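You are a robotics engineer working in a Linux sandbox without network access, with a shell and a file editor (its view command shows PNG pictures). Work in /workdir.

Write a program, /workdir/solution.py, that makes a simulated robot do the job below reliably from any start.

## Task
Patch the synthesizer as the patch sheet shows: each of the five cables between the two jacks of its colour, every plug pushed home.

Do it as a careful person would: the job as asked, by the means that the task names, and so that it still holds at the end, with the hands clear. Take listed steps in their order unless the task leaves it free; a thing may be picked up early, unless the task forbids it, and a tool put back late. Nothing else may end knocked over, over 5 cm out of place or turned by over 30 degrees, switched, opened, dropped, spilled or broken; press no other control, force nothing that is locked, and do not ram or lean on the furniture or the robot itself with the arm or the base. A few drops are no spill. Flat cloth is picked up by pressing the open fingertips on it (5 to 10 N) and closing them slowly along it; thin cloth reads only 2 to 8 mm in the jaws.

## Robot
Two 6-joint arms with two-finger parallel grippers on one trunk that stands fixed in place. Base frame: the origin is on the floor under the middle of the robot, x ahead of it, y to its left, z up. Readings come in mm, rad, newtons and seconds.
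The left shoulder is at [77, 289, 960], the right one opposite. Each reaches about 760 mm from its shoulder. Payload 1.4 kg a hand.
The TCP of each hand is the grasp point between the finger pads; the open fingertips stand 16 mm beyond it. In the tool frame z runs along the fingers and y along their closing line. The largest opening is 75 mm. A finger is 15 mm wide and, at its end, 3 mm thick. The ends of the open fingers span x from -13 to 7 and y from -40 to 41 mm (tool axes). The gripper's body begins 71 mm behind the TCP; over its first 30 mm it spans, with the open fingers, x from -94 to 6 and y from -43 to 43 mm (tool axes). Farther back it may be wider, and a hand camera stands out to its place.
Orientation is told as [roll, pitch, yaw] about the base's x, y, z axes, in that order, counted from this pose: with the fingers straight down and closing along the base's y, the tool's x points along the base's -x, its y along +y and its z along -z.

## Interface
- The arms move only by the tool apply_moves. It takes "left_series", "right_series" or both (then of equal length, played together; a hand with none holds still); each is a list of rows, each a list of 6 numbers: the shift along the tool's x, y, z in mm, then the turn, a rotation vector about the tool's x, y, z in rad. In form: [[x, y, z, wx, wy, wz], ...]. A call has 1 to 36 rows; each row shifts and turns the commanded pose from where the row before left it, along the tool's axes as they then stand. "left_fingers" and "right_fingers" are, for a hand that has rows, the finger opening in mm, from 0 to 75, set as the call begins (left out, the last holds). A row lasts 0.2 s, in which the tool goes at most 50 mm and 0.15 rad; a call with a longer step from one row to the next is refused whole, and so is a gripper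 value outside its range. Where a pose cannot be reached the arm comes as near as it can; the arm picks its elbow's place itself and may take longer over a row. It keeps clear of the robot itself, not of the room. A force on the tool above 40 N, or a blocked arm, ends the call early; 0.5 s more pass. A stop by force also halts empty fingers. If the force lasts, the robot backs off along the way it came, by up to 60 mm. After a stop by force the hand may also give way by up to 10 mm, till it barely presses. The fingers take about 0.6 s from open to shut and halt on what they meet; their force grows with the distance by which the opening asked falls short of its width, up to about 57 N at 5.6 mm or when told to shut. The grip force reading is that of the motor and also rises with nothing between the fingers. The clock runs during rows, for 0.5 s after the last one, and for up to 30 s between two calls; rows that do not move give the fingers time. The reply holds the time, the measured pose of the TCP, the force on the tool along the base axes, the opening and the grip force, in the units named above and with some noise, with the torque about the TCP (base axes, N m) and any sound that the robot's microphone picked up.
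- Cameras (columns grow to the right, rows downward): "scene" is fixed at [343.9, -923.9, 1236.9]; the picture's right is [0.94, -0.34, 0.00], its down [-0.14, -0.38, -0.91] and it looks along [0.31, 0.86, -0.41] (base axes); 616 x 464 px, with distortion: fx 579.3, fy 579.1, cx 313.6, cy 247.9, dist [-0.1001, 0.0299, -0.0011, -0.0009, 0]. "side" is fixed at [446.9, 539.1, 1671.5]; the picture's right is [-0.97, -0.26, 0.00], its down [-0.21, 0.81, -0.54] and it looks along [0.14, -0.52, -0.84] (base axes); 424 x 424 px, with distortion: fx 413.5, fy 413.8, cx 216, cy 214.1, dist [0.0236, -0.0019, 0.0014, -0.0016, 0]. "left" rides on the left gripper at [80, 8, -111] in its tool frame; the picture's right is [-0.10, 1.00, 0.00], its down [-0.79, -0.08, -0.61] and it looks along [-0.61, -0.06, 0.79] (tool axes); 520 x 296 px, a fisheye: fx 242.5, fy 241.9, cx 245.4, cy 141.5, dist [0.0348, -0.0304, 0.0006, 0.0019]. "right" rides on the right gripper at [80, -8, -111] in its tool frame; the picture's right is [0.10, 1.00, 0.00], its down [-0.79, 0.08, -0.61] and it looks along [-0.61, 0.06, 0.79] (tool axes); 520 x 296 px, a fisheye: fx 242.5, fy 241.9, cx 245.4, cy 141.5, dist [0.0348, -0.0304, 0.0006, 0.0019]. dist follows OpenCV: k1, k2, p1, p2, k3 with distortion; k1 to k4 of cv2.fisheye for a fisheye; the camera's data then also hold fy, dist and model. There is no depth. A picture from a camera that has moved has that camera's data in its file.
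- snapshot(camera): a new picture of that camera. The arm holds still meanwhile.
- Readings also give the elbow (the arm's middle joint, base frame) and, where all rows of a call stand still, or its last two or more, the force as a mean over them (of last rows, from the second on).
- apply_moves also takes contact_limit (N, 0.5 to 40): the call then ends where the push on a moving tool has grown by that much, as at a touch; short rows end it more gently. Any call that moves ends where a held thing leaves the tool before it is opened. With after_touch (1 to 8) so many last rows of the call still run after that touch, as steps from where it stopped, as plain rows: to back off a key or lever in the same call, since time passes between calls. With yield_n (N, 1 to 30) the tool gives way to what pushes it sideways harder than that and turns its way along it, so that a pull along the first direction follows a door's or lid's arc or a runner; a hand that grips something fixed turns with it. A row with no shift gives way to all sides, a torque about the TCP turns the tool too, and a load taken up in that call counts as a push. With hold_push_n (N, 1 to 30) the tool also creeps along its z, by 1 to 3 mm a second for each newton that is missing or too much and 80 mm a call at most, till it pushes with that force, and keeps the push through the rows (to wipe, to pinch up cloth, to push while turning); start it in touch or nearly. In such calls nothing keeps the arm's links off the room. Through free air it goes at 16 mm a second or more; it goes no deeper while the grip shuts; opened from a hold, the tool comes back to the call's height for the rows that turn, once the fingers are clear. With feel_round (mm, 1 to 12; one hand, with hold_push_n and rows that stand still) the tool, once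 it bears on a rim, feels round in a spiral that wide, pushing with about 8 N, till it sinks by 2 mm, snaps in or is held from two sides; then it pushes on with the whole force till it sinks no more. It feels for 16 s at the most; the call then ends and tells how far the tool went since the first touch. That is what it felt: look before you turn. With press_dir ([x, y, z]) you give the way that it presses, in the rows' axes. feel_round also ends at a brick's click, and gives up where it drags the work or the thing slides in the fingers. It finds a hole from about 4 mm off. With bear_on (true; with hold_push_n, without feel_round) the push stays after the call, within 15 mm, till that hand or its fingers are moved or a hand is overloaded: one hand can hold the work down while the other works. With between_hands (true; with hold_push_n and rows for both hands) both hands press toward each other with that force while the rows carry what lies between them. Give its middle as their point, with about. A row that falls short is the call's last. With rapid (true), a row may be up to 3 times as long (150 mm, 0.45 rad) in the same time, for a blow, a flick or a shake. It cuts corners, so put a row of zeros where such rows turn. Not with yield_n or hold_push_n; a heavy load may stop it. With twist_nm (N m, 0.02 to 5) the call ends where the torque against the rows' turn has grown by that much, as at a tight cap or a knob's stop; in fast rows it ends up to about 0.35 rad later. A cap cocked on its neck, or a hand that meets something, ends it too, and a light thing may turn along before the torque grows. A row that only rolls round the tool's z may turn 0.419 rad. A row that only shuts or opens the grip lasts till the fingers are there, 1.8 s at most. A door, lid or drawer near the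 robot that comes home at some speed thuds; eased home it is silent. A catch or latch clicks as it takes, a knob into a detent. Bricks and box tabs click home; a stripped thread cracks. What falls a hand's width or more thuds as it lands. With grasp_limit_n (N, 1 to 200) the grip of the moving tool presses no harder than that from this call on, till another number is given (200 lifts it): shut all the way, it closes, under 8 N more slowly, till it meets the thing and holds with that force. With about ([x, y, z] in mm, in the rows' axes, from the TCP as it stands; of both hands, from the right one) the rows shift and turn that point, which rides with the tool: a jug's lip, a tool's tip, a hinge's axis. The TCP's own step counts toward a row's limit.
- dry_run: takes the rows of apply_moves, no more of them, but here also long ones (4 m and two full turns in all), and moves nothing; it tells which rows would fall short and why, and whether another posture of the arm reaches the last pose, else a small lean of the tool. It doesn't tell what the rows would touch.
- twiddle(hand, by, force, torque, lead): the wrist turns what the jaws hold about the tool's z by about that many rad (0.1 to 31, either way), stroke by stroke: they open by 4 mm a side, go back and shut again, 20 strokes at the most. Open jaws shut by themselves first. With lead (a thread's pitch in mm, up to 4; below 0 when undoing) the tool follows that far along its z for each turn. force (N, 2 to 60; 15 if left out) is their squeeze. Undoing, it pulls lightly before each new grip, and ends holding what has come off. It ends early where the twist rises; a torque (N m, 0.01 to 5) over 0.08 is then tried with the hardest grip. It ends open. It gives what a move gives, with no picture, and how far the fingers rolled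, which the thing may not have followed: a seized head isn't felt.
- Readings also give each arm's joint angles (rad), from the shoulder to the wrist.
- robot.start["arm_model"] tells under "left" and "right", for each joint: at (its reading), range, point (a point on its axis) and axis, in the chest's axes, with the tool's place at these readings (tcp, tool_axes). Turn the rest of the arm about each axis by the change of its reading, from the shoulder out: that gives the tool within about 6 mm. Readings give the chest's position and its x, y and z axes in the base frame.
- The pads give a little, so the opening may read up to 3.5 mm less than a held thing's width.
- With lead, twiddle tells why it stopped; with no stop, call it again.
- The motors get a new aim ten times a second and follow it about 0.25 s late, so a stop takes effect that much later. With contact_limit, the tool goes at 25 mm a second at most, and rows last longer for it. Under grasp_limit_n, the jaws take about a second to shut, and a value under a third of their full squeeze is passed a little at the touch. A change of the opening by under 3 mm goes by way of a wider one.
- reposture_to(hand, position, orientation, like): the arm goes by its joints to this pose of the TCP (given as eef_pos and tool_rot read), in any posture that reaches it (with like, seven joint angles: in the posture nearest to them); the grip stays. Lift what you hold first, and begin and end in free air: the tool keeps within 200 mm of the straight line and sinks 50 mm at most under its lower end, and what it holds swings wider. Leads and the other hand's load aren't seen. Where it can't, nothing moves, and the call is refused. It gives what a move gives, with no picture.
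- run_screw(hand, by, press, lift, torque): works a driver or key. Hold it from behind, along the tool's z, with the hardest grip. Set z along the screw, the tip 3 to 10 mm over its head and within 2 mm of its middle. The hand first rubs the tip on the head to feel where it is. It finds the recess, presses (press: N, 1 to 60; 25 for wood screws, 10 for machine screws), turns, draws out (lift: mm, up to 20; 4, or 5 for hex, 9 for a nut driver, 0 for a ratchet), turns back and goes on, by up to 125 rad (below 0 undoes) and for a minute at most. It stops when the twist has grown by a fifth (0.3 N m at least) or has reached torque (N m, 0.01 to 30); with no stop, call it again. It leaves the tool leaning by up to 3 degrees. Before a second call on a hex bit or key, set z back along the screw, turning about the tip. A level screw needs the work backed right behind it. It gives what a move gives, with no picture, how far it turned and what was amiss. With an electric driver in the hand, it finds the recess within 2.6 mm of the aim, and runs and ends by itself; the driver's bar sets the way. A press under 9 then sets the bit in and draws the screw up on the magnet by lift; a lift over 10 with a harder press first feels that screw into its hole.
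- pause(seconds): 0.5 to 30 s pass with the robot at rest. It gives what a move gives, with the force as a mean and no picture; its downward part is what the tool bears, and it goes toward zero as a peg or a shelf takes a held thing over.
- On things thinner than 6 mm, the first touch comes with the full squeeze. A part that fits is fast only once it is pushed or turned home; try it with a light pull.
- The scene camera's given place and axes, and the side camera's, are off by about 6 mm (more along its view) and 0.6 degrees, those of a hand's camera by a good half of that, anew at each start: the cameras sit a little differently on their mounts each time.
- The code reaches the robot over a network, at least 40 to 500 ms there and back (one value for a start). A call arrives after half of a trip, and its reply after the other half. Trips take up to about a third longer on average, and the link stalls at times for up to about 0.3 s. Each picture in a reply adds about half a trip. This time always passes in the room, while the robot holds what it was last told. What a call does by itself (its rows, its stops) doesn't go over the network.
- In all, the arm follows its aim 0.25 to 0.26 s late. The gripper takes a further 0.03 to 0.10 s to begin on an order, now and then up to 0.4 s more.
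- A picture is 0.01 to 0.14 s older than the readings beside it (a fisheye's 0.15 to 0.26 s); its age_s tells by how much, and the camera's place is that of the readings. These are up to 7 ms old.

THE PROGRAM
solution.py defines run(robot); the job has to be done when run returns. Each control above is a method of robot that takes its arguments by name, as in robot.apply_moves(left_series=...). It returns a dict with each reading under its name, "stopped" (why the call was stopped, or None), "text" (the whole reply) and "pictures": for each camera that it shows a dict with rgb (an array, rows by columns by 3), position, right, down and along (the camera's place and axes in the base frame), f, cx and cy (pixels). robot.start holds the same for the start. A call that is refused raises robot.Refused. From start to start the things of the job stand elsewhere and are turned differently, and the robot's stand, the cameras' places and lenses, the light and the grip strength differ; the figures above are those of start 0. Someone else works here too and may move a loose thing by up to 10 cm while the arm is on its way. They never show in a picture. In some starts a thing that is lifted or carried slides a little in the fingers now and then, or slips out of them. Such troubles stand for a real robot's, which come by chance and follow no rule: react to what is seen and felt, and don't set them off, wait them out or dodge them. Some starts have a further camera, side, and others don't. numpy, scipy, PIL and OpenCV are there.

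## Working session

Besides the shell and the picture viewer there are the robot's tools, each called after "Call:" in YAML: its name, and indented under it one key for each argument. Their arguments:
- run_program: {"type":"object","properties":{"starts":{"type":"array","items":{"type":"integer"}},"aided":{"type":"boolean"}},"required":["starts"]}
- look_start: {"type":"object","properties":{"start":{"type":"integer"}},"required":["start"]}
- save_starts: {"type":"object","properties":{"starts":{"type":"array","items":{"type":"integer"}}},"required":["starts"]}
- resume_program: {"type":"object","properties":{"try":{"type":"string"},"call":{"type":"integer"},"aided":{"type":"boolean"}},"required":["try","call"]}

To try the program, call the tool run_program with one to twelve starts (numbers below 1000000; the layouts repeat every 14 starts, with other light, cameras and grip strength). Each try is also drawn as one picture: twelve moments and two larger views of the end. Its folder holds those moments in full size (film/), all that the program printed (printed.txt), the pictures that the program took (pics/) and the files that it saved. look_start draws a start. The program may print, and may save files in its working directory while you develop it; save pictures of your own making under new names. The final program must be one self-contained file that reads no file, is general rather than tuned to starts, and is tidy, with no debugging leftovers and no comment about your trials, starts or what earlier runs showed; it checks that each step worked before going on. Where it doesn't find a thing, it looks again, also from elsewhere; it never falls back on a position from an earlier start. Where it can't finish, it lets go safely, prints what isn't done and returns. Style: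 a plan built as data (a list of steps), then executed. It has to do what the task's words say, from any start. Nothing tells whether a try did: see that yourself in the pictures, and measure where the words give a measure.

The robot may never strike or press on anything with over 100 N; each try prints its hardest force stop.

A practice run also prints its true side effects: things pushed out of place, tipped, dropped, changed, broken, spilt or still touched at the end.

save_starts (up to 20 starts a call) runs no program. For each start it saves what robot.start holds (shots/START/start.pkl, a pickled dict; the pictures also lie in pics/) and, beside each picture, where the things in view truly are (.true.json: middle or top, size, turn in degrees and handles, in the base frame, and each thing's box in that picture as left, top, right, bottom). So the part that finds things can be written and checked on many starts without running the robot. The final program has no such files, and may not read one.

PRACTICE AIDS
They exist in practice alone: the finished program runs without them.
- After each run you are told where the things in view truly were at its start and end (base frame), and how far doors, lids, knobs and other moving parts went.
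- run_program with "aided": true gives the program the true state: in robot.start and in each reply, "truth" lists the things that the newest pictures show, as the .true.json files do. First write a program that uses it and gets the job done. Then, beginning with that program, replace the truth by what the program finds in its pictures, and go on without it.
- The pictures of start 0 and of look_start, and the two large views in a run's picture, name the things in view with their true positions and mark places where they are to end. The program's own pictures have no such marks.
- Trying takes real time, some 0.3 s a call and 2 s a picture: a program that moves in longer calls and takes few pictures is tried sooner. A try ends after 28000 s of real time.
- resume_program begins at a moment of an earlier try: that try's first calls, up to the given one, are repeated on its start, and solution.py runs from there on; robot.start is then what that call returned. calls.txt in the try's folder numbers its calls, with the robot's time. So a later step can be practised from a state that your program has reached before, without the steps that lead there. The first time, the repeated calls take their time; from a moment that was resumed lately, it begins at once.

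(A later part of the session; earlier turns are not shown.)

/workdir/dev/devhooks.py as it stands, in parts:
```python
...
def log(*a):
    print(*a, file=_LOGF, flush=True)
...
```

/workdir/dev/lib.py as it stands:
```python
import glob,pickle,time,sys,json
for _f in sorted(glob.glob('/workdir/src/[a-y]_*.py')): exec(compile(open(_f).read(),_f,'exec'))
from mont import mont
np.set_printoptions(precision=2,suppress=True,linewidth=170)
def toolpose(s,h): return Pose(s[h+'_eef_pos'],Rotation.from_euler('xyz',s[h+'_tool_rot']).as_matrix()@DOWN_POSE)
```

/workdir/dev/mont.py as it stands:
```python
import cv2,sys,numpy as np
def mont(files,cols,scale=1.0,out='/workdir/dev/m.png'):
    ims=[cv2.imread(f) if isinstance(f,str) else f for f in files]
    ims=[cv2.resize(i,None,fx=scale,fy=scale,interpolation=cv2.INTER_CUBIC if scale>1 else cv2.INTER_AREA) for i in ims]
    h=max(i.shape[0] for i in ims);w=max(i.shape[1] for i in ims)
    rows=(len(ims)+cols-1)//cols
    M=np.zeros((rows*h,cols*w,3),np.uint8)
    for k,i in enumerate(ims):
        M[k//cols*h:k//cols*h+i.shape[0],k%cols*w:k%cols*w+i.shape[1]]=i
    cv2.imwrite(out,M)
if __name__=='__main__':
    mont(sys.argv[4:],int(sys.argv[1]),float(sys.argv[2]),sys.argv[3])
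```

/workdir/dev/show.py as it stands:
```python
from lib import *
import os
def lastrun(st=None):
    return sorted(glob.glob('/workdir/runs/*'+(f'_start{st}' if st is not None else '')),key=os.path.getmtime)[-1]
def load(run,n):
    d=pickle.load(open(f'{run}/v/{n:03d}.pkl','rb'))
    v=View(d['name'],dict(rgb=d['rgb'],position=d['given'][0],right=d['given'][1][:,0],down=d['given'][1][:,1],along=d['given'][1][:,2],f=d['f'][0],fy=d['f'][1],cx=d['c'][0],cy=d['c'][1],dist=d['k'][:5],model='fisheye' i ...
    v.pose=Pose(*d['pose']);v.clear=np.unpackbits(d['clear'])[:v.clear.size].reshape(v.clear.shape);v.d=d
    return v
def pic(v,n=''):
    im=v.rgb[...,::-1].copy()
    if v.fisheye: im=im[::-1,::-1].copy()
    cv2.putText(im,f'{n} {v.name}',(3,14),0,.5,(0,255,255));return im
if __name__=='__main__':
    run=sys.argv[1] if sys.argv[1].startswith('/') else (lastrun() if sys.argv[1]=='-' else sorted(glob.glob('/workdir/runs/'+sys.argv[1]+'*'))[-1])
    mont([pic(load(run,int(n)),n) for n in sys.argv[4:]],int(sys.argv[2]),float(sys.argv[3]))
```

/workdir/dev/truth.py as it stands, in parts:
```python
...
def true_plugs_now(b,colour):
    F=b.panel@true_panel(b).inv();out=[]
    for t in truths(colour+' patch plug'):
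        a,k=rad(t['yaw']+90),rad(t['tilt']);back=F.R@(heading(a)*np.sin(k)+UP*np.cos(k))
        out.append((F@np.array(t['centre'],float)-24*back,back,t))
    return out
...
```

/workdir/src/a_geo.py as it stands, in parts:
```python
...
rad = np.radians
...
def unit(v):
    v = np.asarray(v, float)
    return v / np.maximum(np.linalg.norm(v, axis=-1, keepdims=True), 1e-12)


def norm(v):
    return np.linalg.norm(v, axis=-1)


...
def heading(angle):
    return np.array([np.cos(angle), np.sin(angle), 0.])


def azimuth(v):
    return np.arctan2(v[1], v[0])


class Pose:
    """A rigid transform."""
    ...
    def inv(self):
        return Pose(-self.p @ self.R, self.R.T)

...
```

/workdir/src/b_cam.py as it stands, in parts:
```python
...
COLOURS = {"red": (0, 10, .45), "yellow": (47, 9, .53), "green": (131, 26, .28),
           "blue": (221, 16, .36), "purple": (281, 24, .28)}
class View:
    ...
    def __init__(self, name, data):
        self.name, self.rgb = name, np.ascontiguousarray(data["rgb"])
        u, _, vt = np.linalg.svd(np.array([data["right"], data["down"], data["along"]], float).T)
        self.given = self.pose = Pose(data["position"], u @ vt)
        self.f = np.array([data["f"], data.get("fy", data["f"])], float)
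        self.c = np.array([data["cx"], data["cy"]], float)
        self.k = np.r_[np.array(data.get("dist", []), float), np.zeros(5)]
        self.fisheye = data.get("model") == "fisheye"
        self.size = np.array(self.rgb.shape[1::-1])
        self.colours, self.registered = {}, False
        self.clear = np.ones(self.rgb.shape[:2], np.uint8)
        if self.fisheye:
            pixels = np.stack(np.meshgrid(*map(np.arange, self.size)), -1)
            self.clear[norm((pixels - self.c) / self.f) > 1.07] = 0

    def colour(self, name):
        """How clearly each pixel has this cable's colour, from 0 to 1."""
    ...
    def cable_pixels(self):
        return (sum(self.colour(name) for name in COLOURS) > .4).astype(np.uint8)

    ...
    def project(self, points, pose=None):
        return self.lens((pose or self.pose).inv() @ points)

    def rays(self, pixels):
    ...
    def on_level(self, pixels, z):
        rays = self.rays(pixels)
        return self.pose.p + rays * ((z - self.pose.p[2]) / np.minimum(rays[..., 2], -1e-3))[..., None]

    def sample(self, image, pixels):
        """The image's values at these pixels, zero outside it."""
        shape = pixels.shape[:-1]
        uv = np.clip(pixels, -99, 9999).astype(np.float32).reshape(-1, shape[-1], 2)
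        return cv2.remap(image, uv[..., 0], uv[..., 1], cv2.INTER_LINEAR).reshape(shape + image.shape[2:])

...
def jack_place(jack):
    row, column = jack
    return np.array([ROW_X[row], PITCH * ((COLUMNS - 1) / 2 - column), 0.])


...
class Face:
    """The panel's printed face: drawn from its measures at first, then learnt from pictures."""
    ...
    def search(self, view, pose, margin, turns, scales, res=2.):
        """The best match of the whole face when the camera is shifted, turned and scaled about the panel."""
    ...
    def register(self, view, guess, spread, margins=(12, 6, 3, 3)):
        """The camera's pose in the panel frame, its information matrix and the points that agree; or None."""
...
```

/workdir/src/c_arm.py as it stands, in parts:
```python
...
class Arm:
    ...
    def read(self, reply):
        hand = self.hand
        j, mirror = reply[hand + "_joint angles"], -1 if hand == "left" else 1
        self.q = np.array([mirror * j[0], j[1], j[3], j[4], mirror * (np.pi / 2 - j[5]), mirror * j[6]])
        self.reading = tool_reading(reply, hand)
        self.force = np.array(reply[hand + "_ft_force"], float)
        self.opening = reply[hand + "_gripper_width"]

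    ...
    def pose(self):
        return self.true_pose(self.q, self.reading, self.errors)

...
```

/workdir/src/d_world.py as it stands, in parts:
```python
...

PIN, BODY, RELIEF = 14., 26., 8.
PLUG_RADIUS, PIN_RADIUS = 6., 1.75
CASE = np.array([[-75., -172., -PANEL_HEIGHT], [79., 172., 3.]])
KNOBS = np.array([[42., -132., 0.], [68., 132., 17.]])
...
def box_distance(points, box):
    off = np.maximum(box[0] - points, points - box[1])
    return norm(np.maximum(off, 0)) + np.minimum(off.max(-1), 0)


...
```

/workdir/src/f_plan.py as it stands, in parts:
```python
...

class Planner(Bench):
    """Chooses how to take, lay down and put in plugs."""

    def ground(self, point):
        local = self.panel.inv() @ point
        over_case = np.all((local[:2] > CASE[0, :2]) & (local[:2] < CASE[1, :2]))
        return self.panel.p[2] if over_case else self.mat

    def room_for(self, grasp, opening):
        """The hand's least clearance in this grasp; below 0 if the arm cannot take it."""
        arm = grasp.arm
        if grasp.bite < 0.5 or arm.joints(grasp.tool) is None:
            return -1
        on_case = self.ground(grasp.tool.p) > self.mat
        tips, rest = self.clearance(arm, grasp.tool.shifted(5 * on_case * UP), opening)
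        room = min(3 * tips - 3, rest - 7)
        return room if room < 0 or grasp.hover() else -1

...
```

View /workdir/dev/m.png

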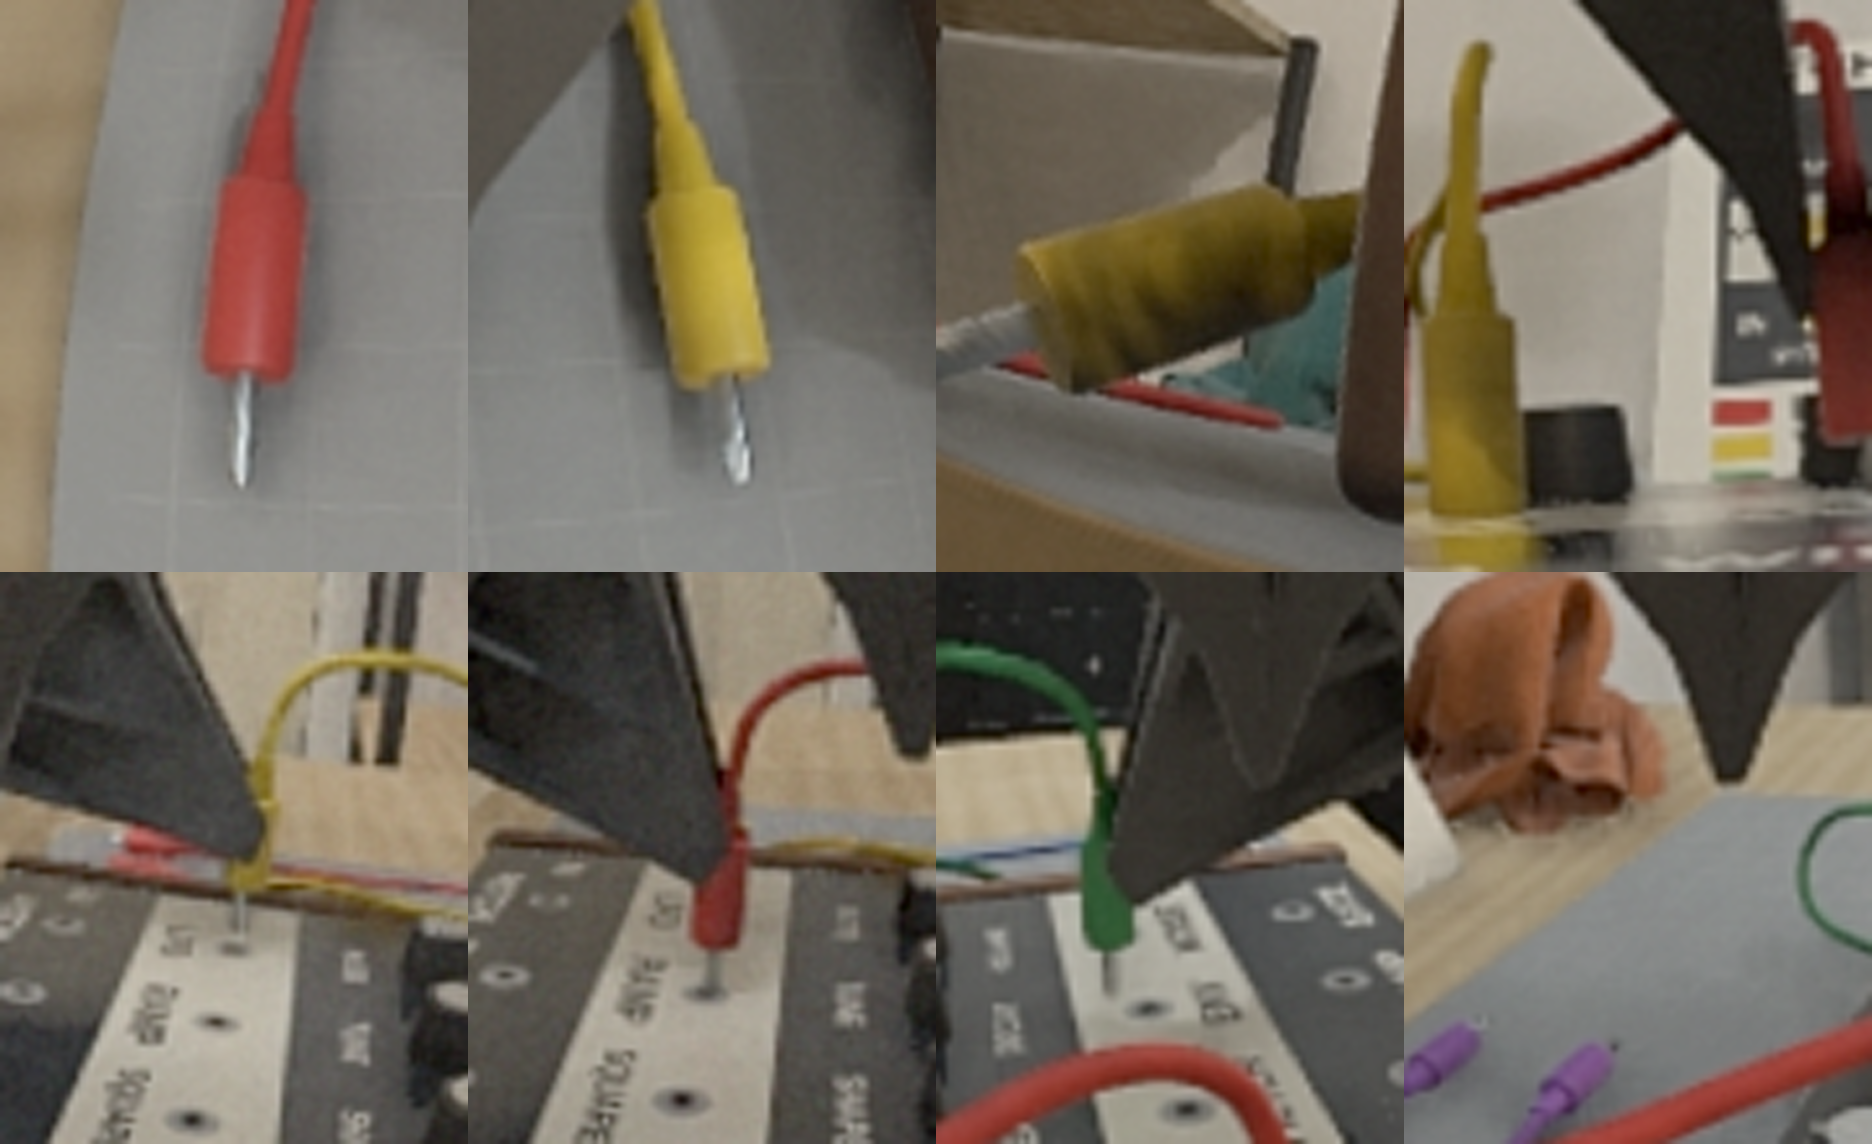

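```bash
cd /workdir; python3 - <<'E'
p='src/d_world.py';s=open(p).read()
s=s.replace("PIN, BODY, RELIEF = 14., 26., 8.\nPLUG_RADIUS, PIN_RADIUS = 6., 1.75\n","PIN, BODY, RELIEF = 14., 24., 10.\nMIDDLE, PLUG_LENGTH = PIN + BODY / 2, PIN + BODY + RELIEF\nPLUG_RADIUS, PIN_RADIUS, CABLE_RADIUS = 6., 1.75, 2.\n")
open(p,'w').write(s)
E
cat > src/e_sight.py <<'E'

# ---------------------------------------------------------------- seeing plugs

# The coloured parts of a plug along its axis: from, to, radius.
SECTIONS = ((PIN, PIN + BODY, PLUG_RADIUS), (PIN + BODY, PLUG_LENGTH, 3.1), (PLUG_LENGTH, PLUG_LENGTH + 7, CABLE_RADIUS))


class Plug:
    """The middle of a plug's body and the direction from there to its cable."""

    def __init__(self, middle, back):
        self.middle, self.back = np.array(middle, float), unit(back)
        self.tip = self.at(0)

    def at(self, distance):
        return self.middle + (distance - MIDDLE) * self.back

    def lowest(self):
        rim = PLUG_RADIUS * np.hypot(*self.back[:2])
        return min(self.tip[2] - PIN_RADIUS / 2, self.at(PIN)[2] - rim, self.at(PIN + BODY)[2] - rim)


def outside_plug(eye, rays, middles, backs, sections=SECTIONS):
    """By how much each ray misses each of these plugs (plugs by rays); below 0 where it hits."""
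    tips = middles - MIDDLE * backs - eye
    cos = backs @ rays.T
    sin = np.sqrt(np.maximum(1 - cos * cos, 1e-6))
    across = abs(np.cross(backs, tips) @ rays.T) / sin
    along = (cos * (tips @ rays.T) - (backs * tips).sum(1)[:, None]) / sin
    misses = []
    for start, end, radius in sections:
        bulge = abs(cos) * np.sqrt(np.maximum(radius ** 2 - across ** 2, 0))
        misses.append(np.maximum(across - radius, np.maximum(start * sin - along, along - end * sin) - bulge))
    return np.min(misses, 0)


def behind_case(panel, eye, points, margin=1.):
    """Whether the synthesizer stands between the eye and each point."""
    origin, way = panel.inv() @ eye, (points - eye) @ panel.R
    box = CASE + [[-margin, -margin, 0], [margin, margin, -CASE[1, 2] - 1]]
    crossings = (box[:, None] - origin) / np.where(abs(way) < 1e-9, 1e-9, way)
    enter, leave = crossings.min(0).max(-1), crossings.max(0).min(-1)
    return (enter < leave) & (enter < 1) & (leave > 0)


class Window:
    """The pixels of a picture round a place, with how much each one tells about a plug of one colour."""

    def __init__(self, view, colour, panel, place, radius=42.):
        self.eye, self.doubt = view.pose.p, view.doubt
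        distance = norm(place - self.eye)
        self.pixel = distance / view.f[0]
        centre, half = view.project(place), radius / self.pixel * 1.2
        stride = max(1, int(.9 / self.pixel))
        u, v = np.meshgrid(*[np.arange(max(0, int(c - half)), min(n, int(c + half)), stride)
                             for c, n in zip(centre, view.size)])
        u, v = u.ravel(), v.ravel()
        self.rays = view.rays(np.stack([u, v], -1))
        self.value = view.colour(colour)[v, u]
        others = cv2.dilate((view.cable_pixels() > (view.colour(colour) > .2)).astype(np.uint8), np.ones((3, 3)))
        hidden = (view.clear[v, u] == 0) | (others[v, u] > 0) | behind_case(panel, self.eye, self.eye + distance * self.rays)
        self.weight = np.where(hidden, self.value > .5, 1.) * (self.rays @ unit(place - self.eye) > distance / np.hypot(distance, radius))
        self.sure = ~hidden
        self.shift = np.zeros(3)

    def cover(self, middles, backs, softness, pixels=np.s_[:]):
        miss = outside_plug(self.eye + self.shift, self.rays[pixels], middles, backs)
        return 1 / (1 + np.exp(np.clip(miss / max(softness, .4 * self.pixel), -30, 30)))

    def near(self, plug, reach):
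        miss = outside_plug(self.eye + self.shift, self.rays, plug.middle[None], plug.back[None])[0]
        return np.flatnonzero((miss < reach) & (self.weight > 0))

    def agreement(self, plug):
        """The share of the plug's body that is in sight, how much of that has the colour, and how much round it."""
        arguments = (self.eye + self.shift, self.rays, plug.middle[None], plug.back[None])
        body, whole = outside_plug(*arguments, SECTIONS[:1])[0], outside_plug(*arguments)[0]
        inner = (body < -self.pixel / 2) & (self.weight > 0)
        rim = (whole > 1.2 * self.pixel) & (body < 3 + 1.2 * self.pixel) & (self.weight > 0)
        stem = (whole < -self.pixel / 4) & (body > 2) & (self.weight > 0)
        in_sight = inner.sum() / max((body < -self.pixel / 2).sum(), 1)
        return np.array([in_sight] + [(self.value[part].sum() + 2 * usual) / (part.sum() + 2)
                                      for part, usual in ((inner, .5), (rim, .2), (stem, .7))])


def fit_plug(windows, plug, prior, softness=(2., 2., 1.2, 1.2, .6, .6, 0, 0, 0, 0)):
    """Move a plug till its outline matches all windows. prior(plug) gives further misfits, in sigmas."""
    steps, count = np.vstack([np.zeros(6), np.diag([.05] * 3 + [.003] * 3)]), len(windows)
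    for window in windows:
        window.shift = np.zeros(3)
    for soft in softness:
        variants = [Plug(plug.middle + s[:3], plug.back + s[3:]) for s in steps]
        middles, backs = np.array([p.middle for p in variants]), np.array([p.back for p in variants])
        info, pull = np.diag([.01] * 3 + [4.] * 3 + [0.] * 3 * count), np.zeros(6 + 3 * count)

        def add(misfits, columns, signs):
            J = ((misfits[1:] - misfits[0]) / steps[1:].sum(1)[:, None])[signs[0]] * signs[1][:, None]
            info[np.ix_(columns, columns)] += J @ J.T
            pull[columns] -= J @ misfits[0]

        add(np.array([prior(p) for p in variants]), np.arange(6), (np.arange(6), np.ones(6)))
        for i, window in enumerate(windows):
            pixels, own = window.near(plug, 4 * max(soft, window.pixel)), 6 + 3 * i + np.arange(3)
            add(window.cover(middles, backs, soft, pixels) - window.value[pixels], np.r_[:6, own],
                (np.r_[:6, :3], np.r_[np.ones(6), -np.ones(3)]))
            info[own, own] += window.doubt ** -2
            pull[own] -= window.shift / window.doubt ** 2
        step = np.linalg.solve(info, pull)
        step /= max(1, norm(step[:3]) / 4, norm(step[3:6]) / .25)
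        plug = Plug(plug.middle + step[:3], plug.back + step[3:6])
        for i, window in enumerate(windows):
            window.shift = window.shift + step[6 + 3 * i:9 + 3 * i]
    plug.spread = np.linalg.inv(info)[:3, :3]
    return plug


def plug_evidence(windows, plug):
    """How well the windows bear a plug out: about 1 for each that shows it, below 0 for each that denies it."""
    total = 0.
    for window in windows:
        in_sight, inner, rim, stem = window.agreement(plug)
        strain = max(norm(window.shift) / window.doubt - 2, 0)
        total += min(1.5 * in_sight, 1) * max(1 - 3 * (1 - inner) - 1.5 * rim - .8 * (1 - stem) - .3 * strain, -1)
    return total


def sphere_directions(count):
    z = np.linspace(-1, 1, count)
    turn = 2.39996 * np.arange(count)
    return np.stack([np.sqrt(1 - z * z) * np.cos(turn), np.sqrt(1 - z * z) * np.sin(turn), z], -1)


class Sight(Bench):
    """Finds plugs and cables in pictures."""

    def ground(self, point):
        local = self.panel.inv() @ point
        over_case = np.all((local[:2] > CASE[0, :2]) & (local[:2] < CASE[1, :2]))
        return self.panel.p[2] if over_case else self.mat

    def in_sight(self, view, points):
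        return (view.sample(view.clear, view.project(points)) > 0) & ~behind_case(self.panel, view.pose.p, points)

    def resting(self, plug):
        """A plug most likely touches the ground, and most likely lies flat."""
        height, slope = (plug.lowest() - self.ground(plug.middle)) / 1.2, plug.back[2] / .06
        return np.array([height / (1 + (height / 2) ** 2) ** .4, slope / (1 + (slope / 1.5) ** 2) ** .45])

    def thick_places(self, views, colour, top):
        """Places at which the pictures show this colour as thick as a plug's body."""
        widths = [cv2.distanceTransform((v.colour(colour) > .45).astype(np.uint8), cv2.DIST_L2, 5) for v in views]
        widest = [cv2.dilate(w, np.ones((5, 5))) for w in widths]
        heights, found = self.mat + np.r_[PLUG_RADIUS, -60:top:3], []
        for view, width in zip(views, widths):
            ridge = cv2.GaussianBlur(width, (0, 0), 1.5)
            for pixel in np.argwhere((ridge == cv2.dilate(ridge, np.ones((7, 7)))) & (width > 1.3))[:, ::-1]:
                points = view.on_level(np.tile(pixel, (len(heights), 1)), heights)
                local = self.panel.inv() @ points
                score = .4 * (heights == heights[0]) - .002 * abs(heights - self.mat)
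                for other, wide in zip(views, widest):
                    pixel_size = norm(points - other.pose.p) / other.f[0]
                    radius = (other.sample(wide, other.project(points)) - .5) * pixel_size
                    match = np.maximum(1 - (abs(radius - 5.8) / (1.8 + pixel_size)) ** 2, -1)
                    score += np.where(self.in_sight(other, points) | (other is view), match, np.maximum(match, 0))
                score[(box_distance(local, CASE) < 0) | (box_distance(local, REACH) > 0)
                      | ((local[:, 0] > CASE[0, 0]) & (heights < self.mat - 8))] = -9
                found.append((score.max(), points[score.argmax()]))
        places = []
        for score, point in sorted(found, key=lambda f: -f[0]):
            if score > .6 and all(norm(point - p) > 12 for p in places):
                places.append(point)
        return places

    def plug_at(self, views, colour, place):
        """The plug that fits the pictures best about this place, with the evidence for it."""
        windows = [w for w in (Window(view, colour, self.panel, place) for view in views) if w.weight.any()]
        backs = np.vstack([sphere_directions(140)[42:], [heading(a) for a in rad(np.arange(0, 360, 15))]])
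        misfit = np.zeros(len(backs))
        for window in windows:
            pixels = np.flatnonzero(window.weight)[::3]
            cover = window.cover(np.tile(place, (len(backs), 1)), backs, 1.5, pixels)
            misfit += ((cover - window.value[pixels]) ** 2).sum(1) * window.pixel ** 2
        best, back = (-9, None), backs[misfit.argmin()]
        for start in (back, back * [-1, -1, 1], -back)[:2 + (back[2] > .3)]:
            plug = fit_plug(windows, Plug(place, start), self.resting)
            best = max(best, (plug_evidence(windows, plug), plug), key=lambda b: b[0])
        return best

    def loose_plugs(self, views, colour, top=130.):
        """The plugs of this colour that the pictures show outside the jacks, the surest first."""
        taken = [self.panel @ (jack_place(jack) + [0, 0, BODY / 2]) for jack in self.seated]
        found = []
        for place in self.thick_places(views, colour, top)[:6]:
            if all(norm(place - p) > 14 for p in taken + [plug.middle for _, plug in found]):
                evidence, plug = self.plug_at(views, colour, place)
                log(f"    {colour} at {self.panel.inv() @ plug.middle} heading {np.degrees(azimuth(plug.back)):.0f} rise {np.degrees(np.arcsin(plug.back[2])):.0f} evidence {evidence:.2f}")  # DEV
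                if evidence > .5:
                    found.append((evidence, plug))
        plugs = []
        for evidence, plug in sorted(found, key=lambda f: -f[0]):
            plug.evidence = evidence
            if all(norm(plug.middle - p) > 11 for p in taken + [other.middle for other in plugs]):
                plugs.append(plug)
        return plugs[:2 - list(self.seated.values()).count(colour)]


# Where plugs are looked for (panel frame).
REACH = np.array([[-300., -600., -200.], [300., 600., 400.]])
E
python3 - <<'E'
p='/workdir/src/b_cam.py';s=open(p).read()
s=s.replace("        self.colours, self.registered = {}, False\n","        self.colours, self.registered, self.doubt = {}, False, 2.\n")
open(p,'w').write(s)
p='/workdir/src/f_plan.py';s=open(p).read()
a=s.index("    def ground(");b=s.index("    def room_for")
s=s[:a]+s[b:];s=s.replace("class Planner(Bench)","class Planner(Sight)")
open(p,'w').write(s)
E
cat > dev/offline.py <<'E'
from show import *
import lib
lib.log=print
def runpath(r): return sorted(glob.glob('/workdir/runs/'+r+'*'))[-1]
def bench(run,n,cls=None):
    cls=cls or Planner
    b=cls.__new__(cls);d=load(run,n).d;b.panel=Pose(*d['panel']);b.seated=d['seated'];b.face=Face()
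    b.face.__dict__.update(pickle.load(open(run+'/v/face.pkl','rb')));return b
def posed(b,run,n):
    v=load(run,n);g=b.panel.inv()@v.pose
    if not v.fisheye: g=b.face.search(v,g,40,rad(np.arange(-4,5,2)),(.97,1,1.03))[1]
    f=b.face.register(v,g,(3,.02) if v.fisheye else (10,.01))
    if f: v.pose=b.panel@f[0];v.registered=True;v.doubt=1.
    return v
def tplugs(v,colour,P=(526,-5,794)):
    return [(np.array(t['centre'])-P,t['yaw'],t['tilt']) for t in v.d['truth'] or [] if t['name']==colour+' patch plug']
def draw(v,plugs,n='',crop=None,scale=1):
    im=cv2.resize((255*(v.rgb[...,::-1]/255.)**.75).astype(np.uint8),None,fx=scale,fy=scale,interpolation=cv2.INTER_CUBIC)
    uv=(np.stack(np.meshgrid(np.arange(im.shape[1]),np.arange(im.shape[0])),-1)+.5)/scale-.5
    for p in plugs:
        c=v.project(p.middle);m=norm(uv-c)<45*v.f[0]/norm(p.middle-v.pose.p)*1.2
        if not m.any(): continue
        o=np.zeros(m.shape,np.uint8);o[m]=outside_plug(v.pose.p,v.rays(uv[m]),p.middle[None],p.back[None],SECTIONS+((0,PIN,PIN_RADIUS),))[0]<0
        im[(cv2.dilate(o,np.ones((3,3)))>o)]=(255,255,0)
    if crop is not None:
        c=(v.project(crop[0])*scale).astype(int);h=crop[1];im=np.pad(im,((h,h),(h,h),(0,0)));c=np.clip(c,0,np.array(im.shape[1::-1])-2*h);im=im[c[1]:c[1]+2*h,c[0]:c[0]+2*h]
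    im=im[::-1,::-1].copy() if v.fisheye else im.copy()
    cv2.putText(im,f'{n}',(3,14),0,.5,(0,255,255));return im
E
cat > /tmp/t.py <<'E'
import sys; sys.path.insert(0,'/workdir/dev')
from offline import *
run=runpath('008');ims=[]
for ns,cols in (((6,7,8,9),('yellow','red')),((2,3,4,5),('green','blue','purple')),((23,24),('yellow',)),((42,41),('red',)),((75,76),('blue','green')),((10,),COLOURS)):
    b=bench(run,ns[0] if ns[0]>9 else 10);vs=[posed(b,run,n) for n in ns];print(ns,[v.registered for v in vs]);ps=[]
    for c in cols:
        t=time.time();p=b.loose_plugs(vs,c);ps+=p
        print(c,round(time.time()-t,1),'->',[b.panel.inv()@q.at(24) for q in p],'TRUE',tplugs(vs[0],c))
    ims+=[draw(v,ps,n) for v,n in zip(vs[:2],ns)]
mont(ims,3,1.2)
E
python3 /tmp/t.py
```

```text
(6, 7, 8, 9) [True, True, True, True]
    yellow at [-51.37 215.7  -43.35] heading -8 rise 6 evidence 1.69
    yellow at [-51.   260.13 -44.25] heading -4 rise 1 evidence 1.72
yellow 0.2 -> [array([-53.  , 260.26, -44.29]), array([-53.34, 215.96, -43.56])] TRUE [(array([-53., 262., -44.]), -90.0, 90), (array([-53., 218., -44.]), -90.0, 90)]
    red at [-51.29 354.7  -44.25] heading -6 rise 1 evidence 1.74
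    red at [-50.79 311.06 -44.39] heading -5 rise 1 evidence 1.66
red 0.1 -> [array([-53.28, 354.9 , -44.27]), array([-52.78, 311.2 , -44.41])] TRUE [(array([-53., 357., -44.]), -90.0, 90), (array([-53., 313., -44.]), -90.0, 90)]
(2, 3, 4, 5) [True, True, True, False]
    green at [ -48.81 -218.16  -46.63] heading 24 rise 22 evidence 1.36
    green at [ -50.6  -259.21  -44.04] heading 5 rise 2 evidence 1.62
    green at [308.55  96.19   1.31] heading -2 rise 1 evidence 0.28
green 0.2 -> [array([ -52.59, -259.39,  -44.12]), array([ -50.5 , -218.93,  -47.38])] TRUE [(array([ -53., -218.,  -44.]), -90.0, 90), (array([ -53., -262.,  -44.]), -90.0, 90)]
    blue at [ -50.01 -310.27  -44.51] heading 5 rise 1 evidence 1.69
    blue at [ -50.56 -353.14  -44.23] heading 4 rise 1 evidence 1.68
    blue at [316.57 105.79 -19.34] heading -148 rise 12 evidence 0.29
blue 0.1 -> [array([ -52.  , -310.45,  -44.54]), array([ -52.55, -353.32,  -44.25])] TRUE [(array([ -53., -313.,  -44.]), -90.0, 90), (array([ -53., -357.,  -44.]), -90.0, 90)]
    purple at [152.67 -79.09 -39.55] heading 122 rise 21 evidence 1.08
    purple at [201.27 -74.58 -43.29] heading 89 rise -3 evidence 0.85
    purple at [202.92 -71.53 -44.56] heading 93 rise -0 evidence 0.56
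    purple at [308.01 105.42 -32.94] heading -150 rise 13 evidence 0.37
purple 0.2 -> [array([153.69, -80.66, -40.26]), array([201.28, -76.58, -43.2 ])] TRUE [(array([165., -80., -44.]), 0.0, 90), (array([209., -80., -44.]), 0.0, 90)]
(23, 24) [True, True]
    yellow at [-67.82 208.37 -26.17] heading -11 rise 52 evidence 1.34
    yellow at [ -5.21 124.82  14.95] heading 123 rise 86 evidence 1.41
    yellow at [109.85 119.13 -34.88] heading -125 rise -68 evidence -0.41
    yellow at [ 73.42 137.   -32.76] heading -142 rise -67 evidence -0.48
    yellow at [ 47.53 147.   -32.05] heading 59 rise 68 evidence -0.43
    yellow at [ 60.1   61.52 -30.96] heading 118 rise 85 evidence -0.35
yellow 0.4 -> [array([-69.05, 208.59, -27.74])] TRUE [(array([ -1., 120.,  12.]), -86.0, 1), (array([-59., 202., -37.]), -56.0, 59)]
(42, 41) [True, True]
    red at [-23.21 234.79 -44.26] heading -42 rise 4 evidence 0.92
    red at [ 48.95 175.3  -39.29] heading -14 rise 28 evidence 0.16
    red at [ 38.41 187.11 -39.  ] heading -20 rise 51 evidence 0.36
    red at [ 71.43  72.26 -17.9 ] heading 55 rise -0 evidence 0.59
    red at [ 32.8 190.9 -40.5] heading -18 rise 56 evidence 0.23
red 0.3 -> [array([-24.71, 236.11, -44.39])] TRUE [(array([ 1., 72., 19.]), -93.0, 4), (array([-30., 239., -44.]), 48.0, 90)]
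(75, 76) [False, False]
    blue at [ -40.64 -232.11  -43.33] heading 58 rise -5 evidence 1.41
blue 0.2 -> [array([ -41.68, -233.81,  -43.17])] TRUE [(array([ -40., -236.,  -41.]), 152.0, 72), (array([  0., -24.,  17.]), -95.0, 1)]
    green at [ -39.81 -185.38  -46.06] heading 2 rise 2 evidence 1.82
green 0.1 -> [array([ -41.81, -185.48,  -46.12])] TRUE [(array([ -40., -184.,  -44.]), -83.0, 90), (array([  4., -83.,  10.]), -131.0, 77)]
(10,) [True]
    red at [-48.18 314.76 -35.58] heading 9 rise 32 evidence 0.68
    red at [-49.38 356.03 -43.92] heading 0 rise -1 evidence 0.73
red 0.0 -> [array([-51.38, 355.99, -43.9 ]), array([-49.86, 314.48, -36.62])] TRUE [(array([-53., 357., -44.]), -90.0, 90), (array([-53., 313., -44.]), -90.0, 90)]
    yellow at [-48.75 218.17 -44.02] heading -0 rise -0 evidence 0.57
    yellow at [-48.59 266.45 -31.05] heading 19 rise 44 evidence 0.73
yellow 0.1 -> [array([-49.94, 265.96, -32.44]), array([-50.75, 218.15, -44.01])] TRUE [(array([-53., 262., -44.]), -90.0, 90), (array([-53., 218., -44.]), -90.0, 90)]
    green at [ -49.12 -251.98  -34.16] heading 39 rise 35 evidence 0.70
    green at [ -50.23 -209.38  -32.81] heading 49 rise 39 evidence 0.42
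green 0.0 -> [array([ -50.38, -253.02,  -35.32])] TRUE [(array([ -53., -218.,  -44.]), -90.0, 90), (array([ -53., -262.,  -44.]), -90.0, 90)]
    blue at [ -49.85 -346.83  -34.6 ] heading 44 rise 34 evidence 0.68
    blue at [ -50.29 -305.15  -36.42] heading 34 rise 29 evidence 0.73
blue 0.0 -> [array([ -51.72, -306.16,  -37.4 ]), array([ -51.03, -348.  ,  -35.72])] TRUE [(array([ -53., -313.,  -44.]), -90.0, 90), (array([ -53., -357.,  -44.]), -90.0, 90)]
    purple at [163.43 -75.74 -43.97] heading 89 rise 0 evidence 0.75
    purple at [200.68 -58.6  -23.95] heading 171 rise 75 evidence 0.71
purple 0.0 -> [array([163.4 , -77.74, -43.97]), array([201.21, -58.68, -25.88])] TRUE [(array([165., -80., -44.]), 0.0, 90), (array([209., -80., -44.]), 0.0, 90)]
```

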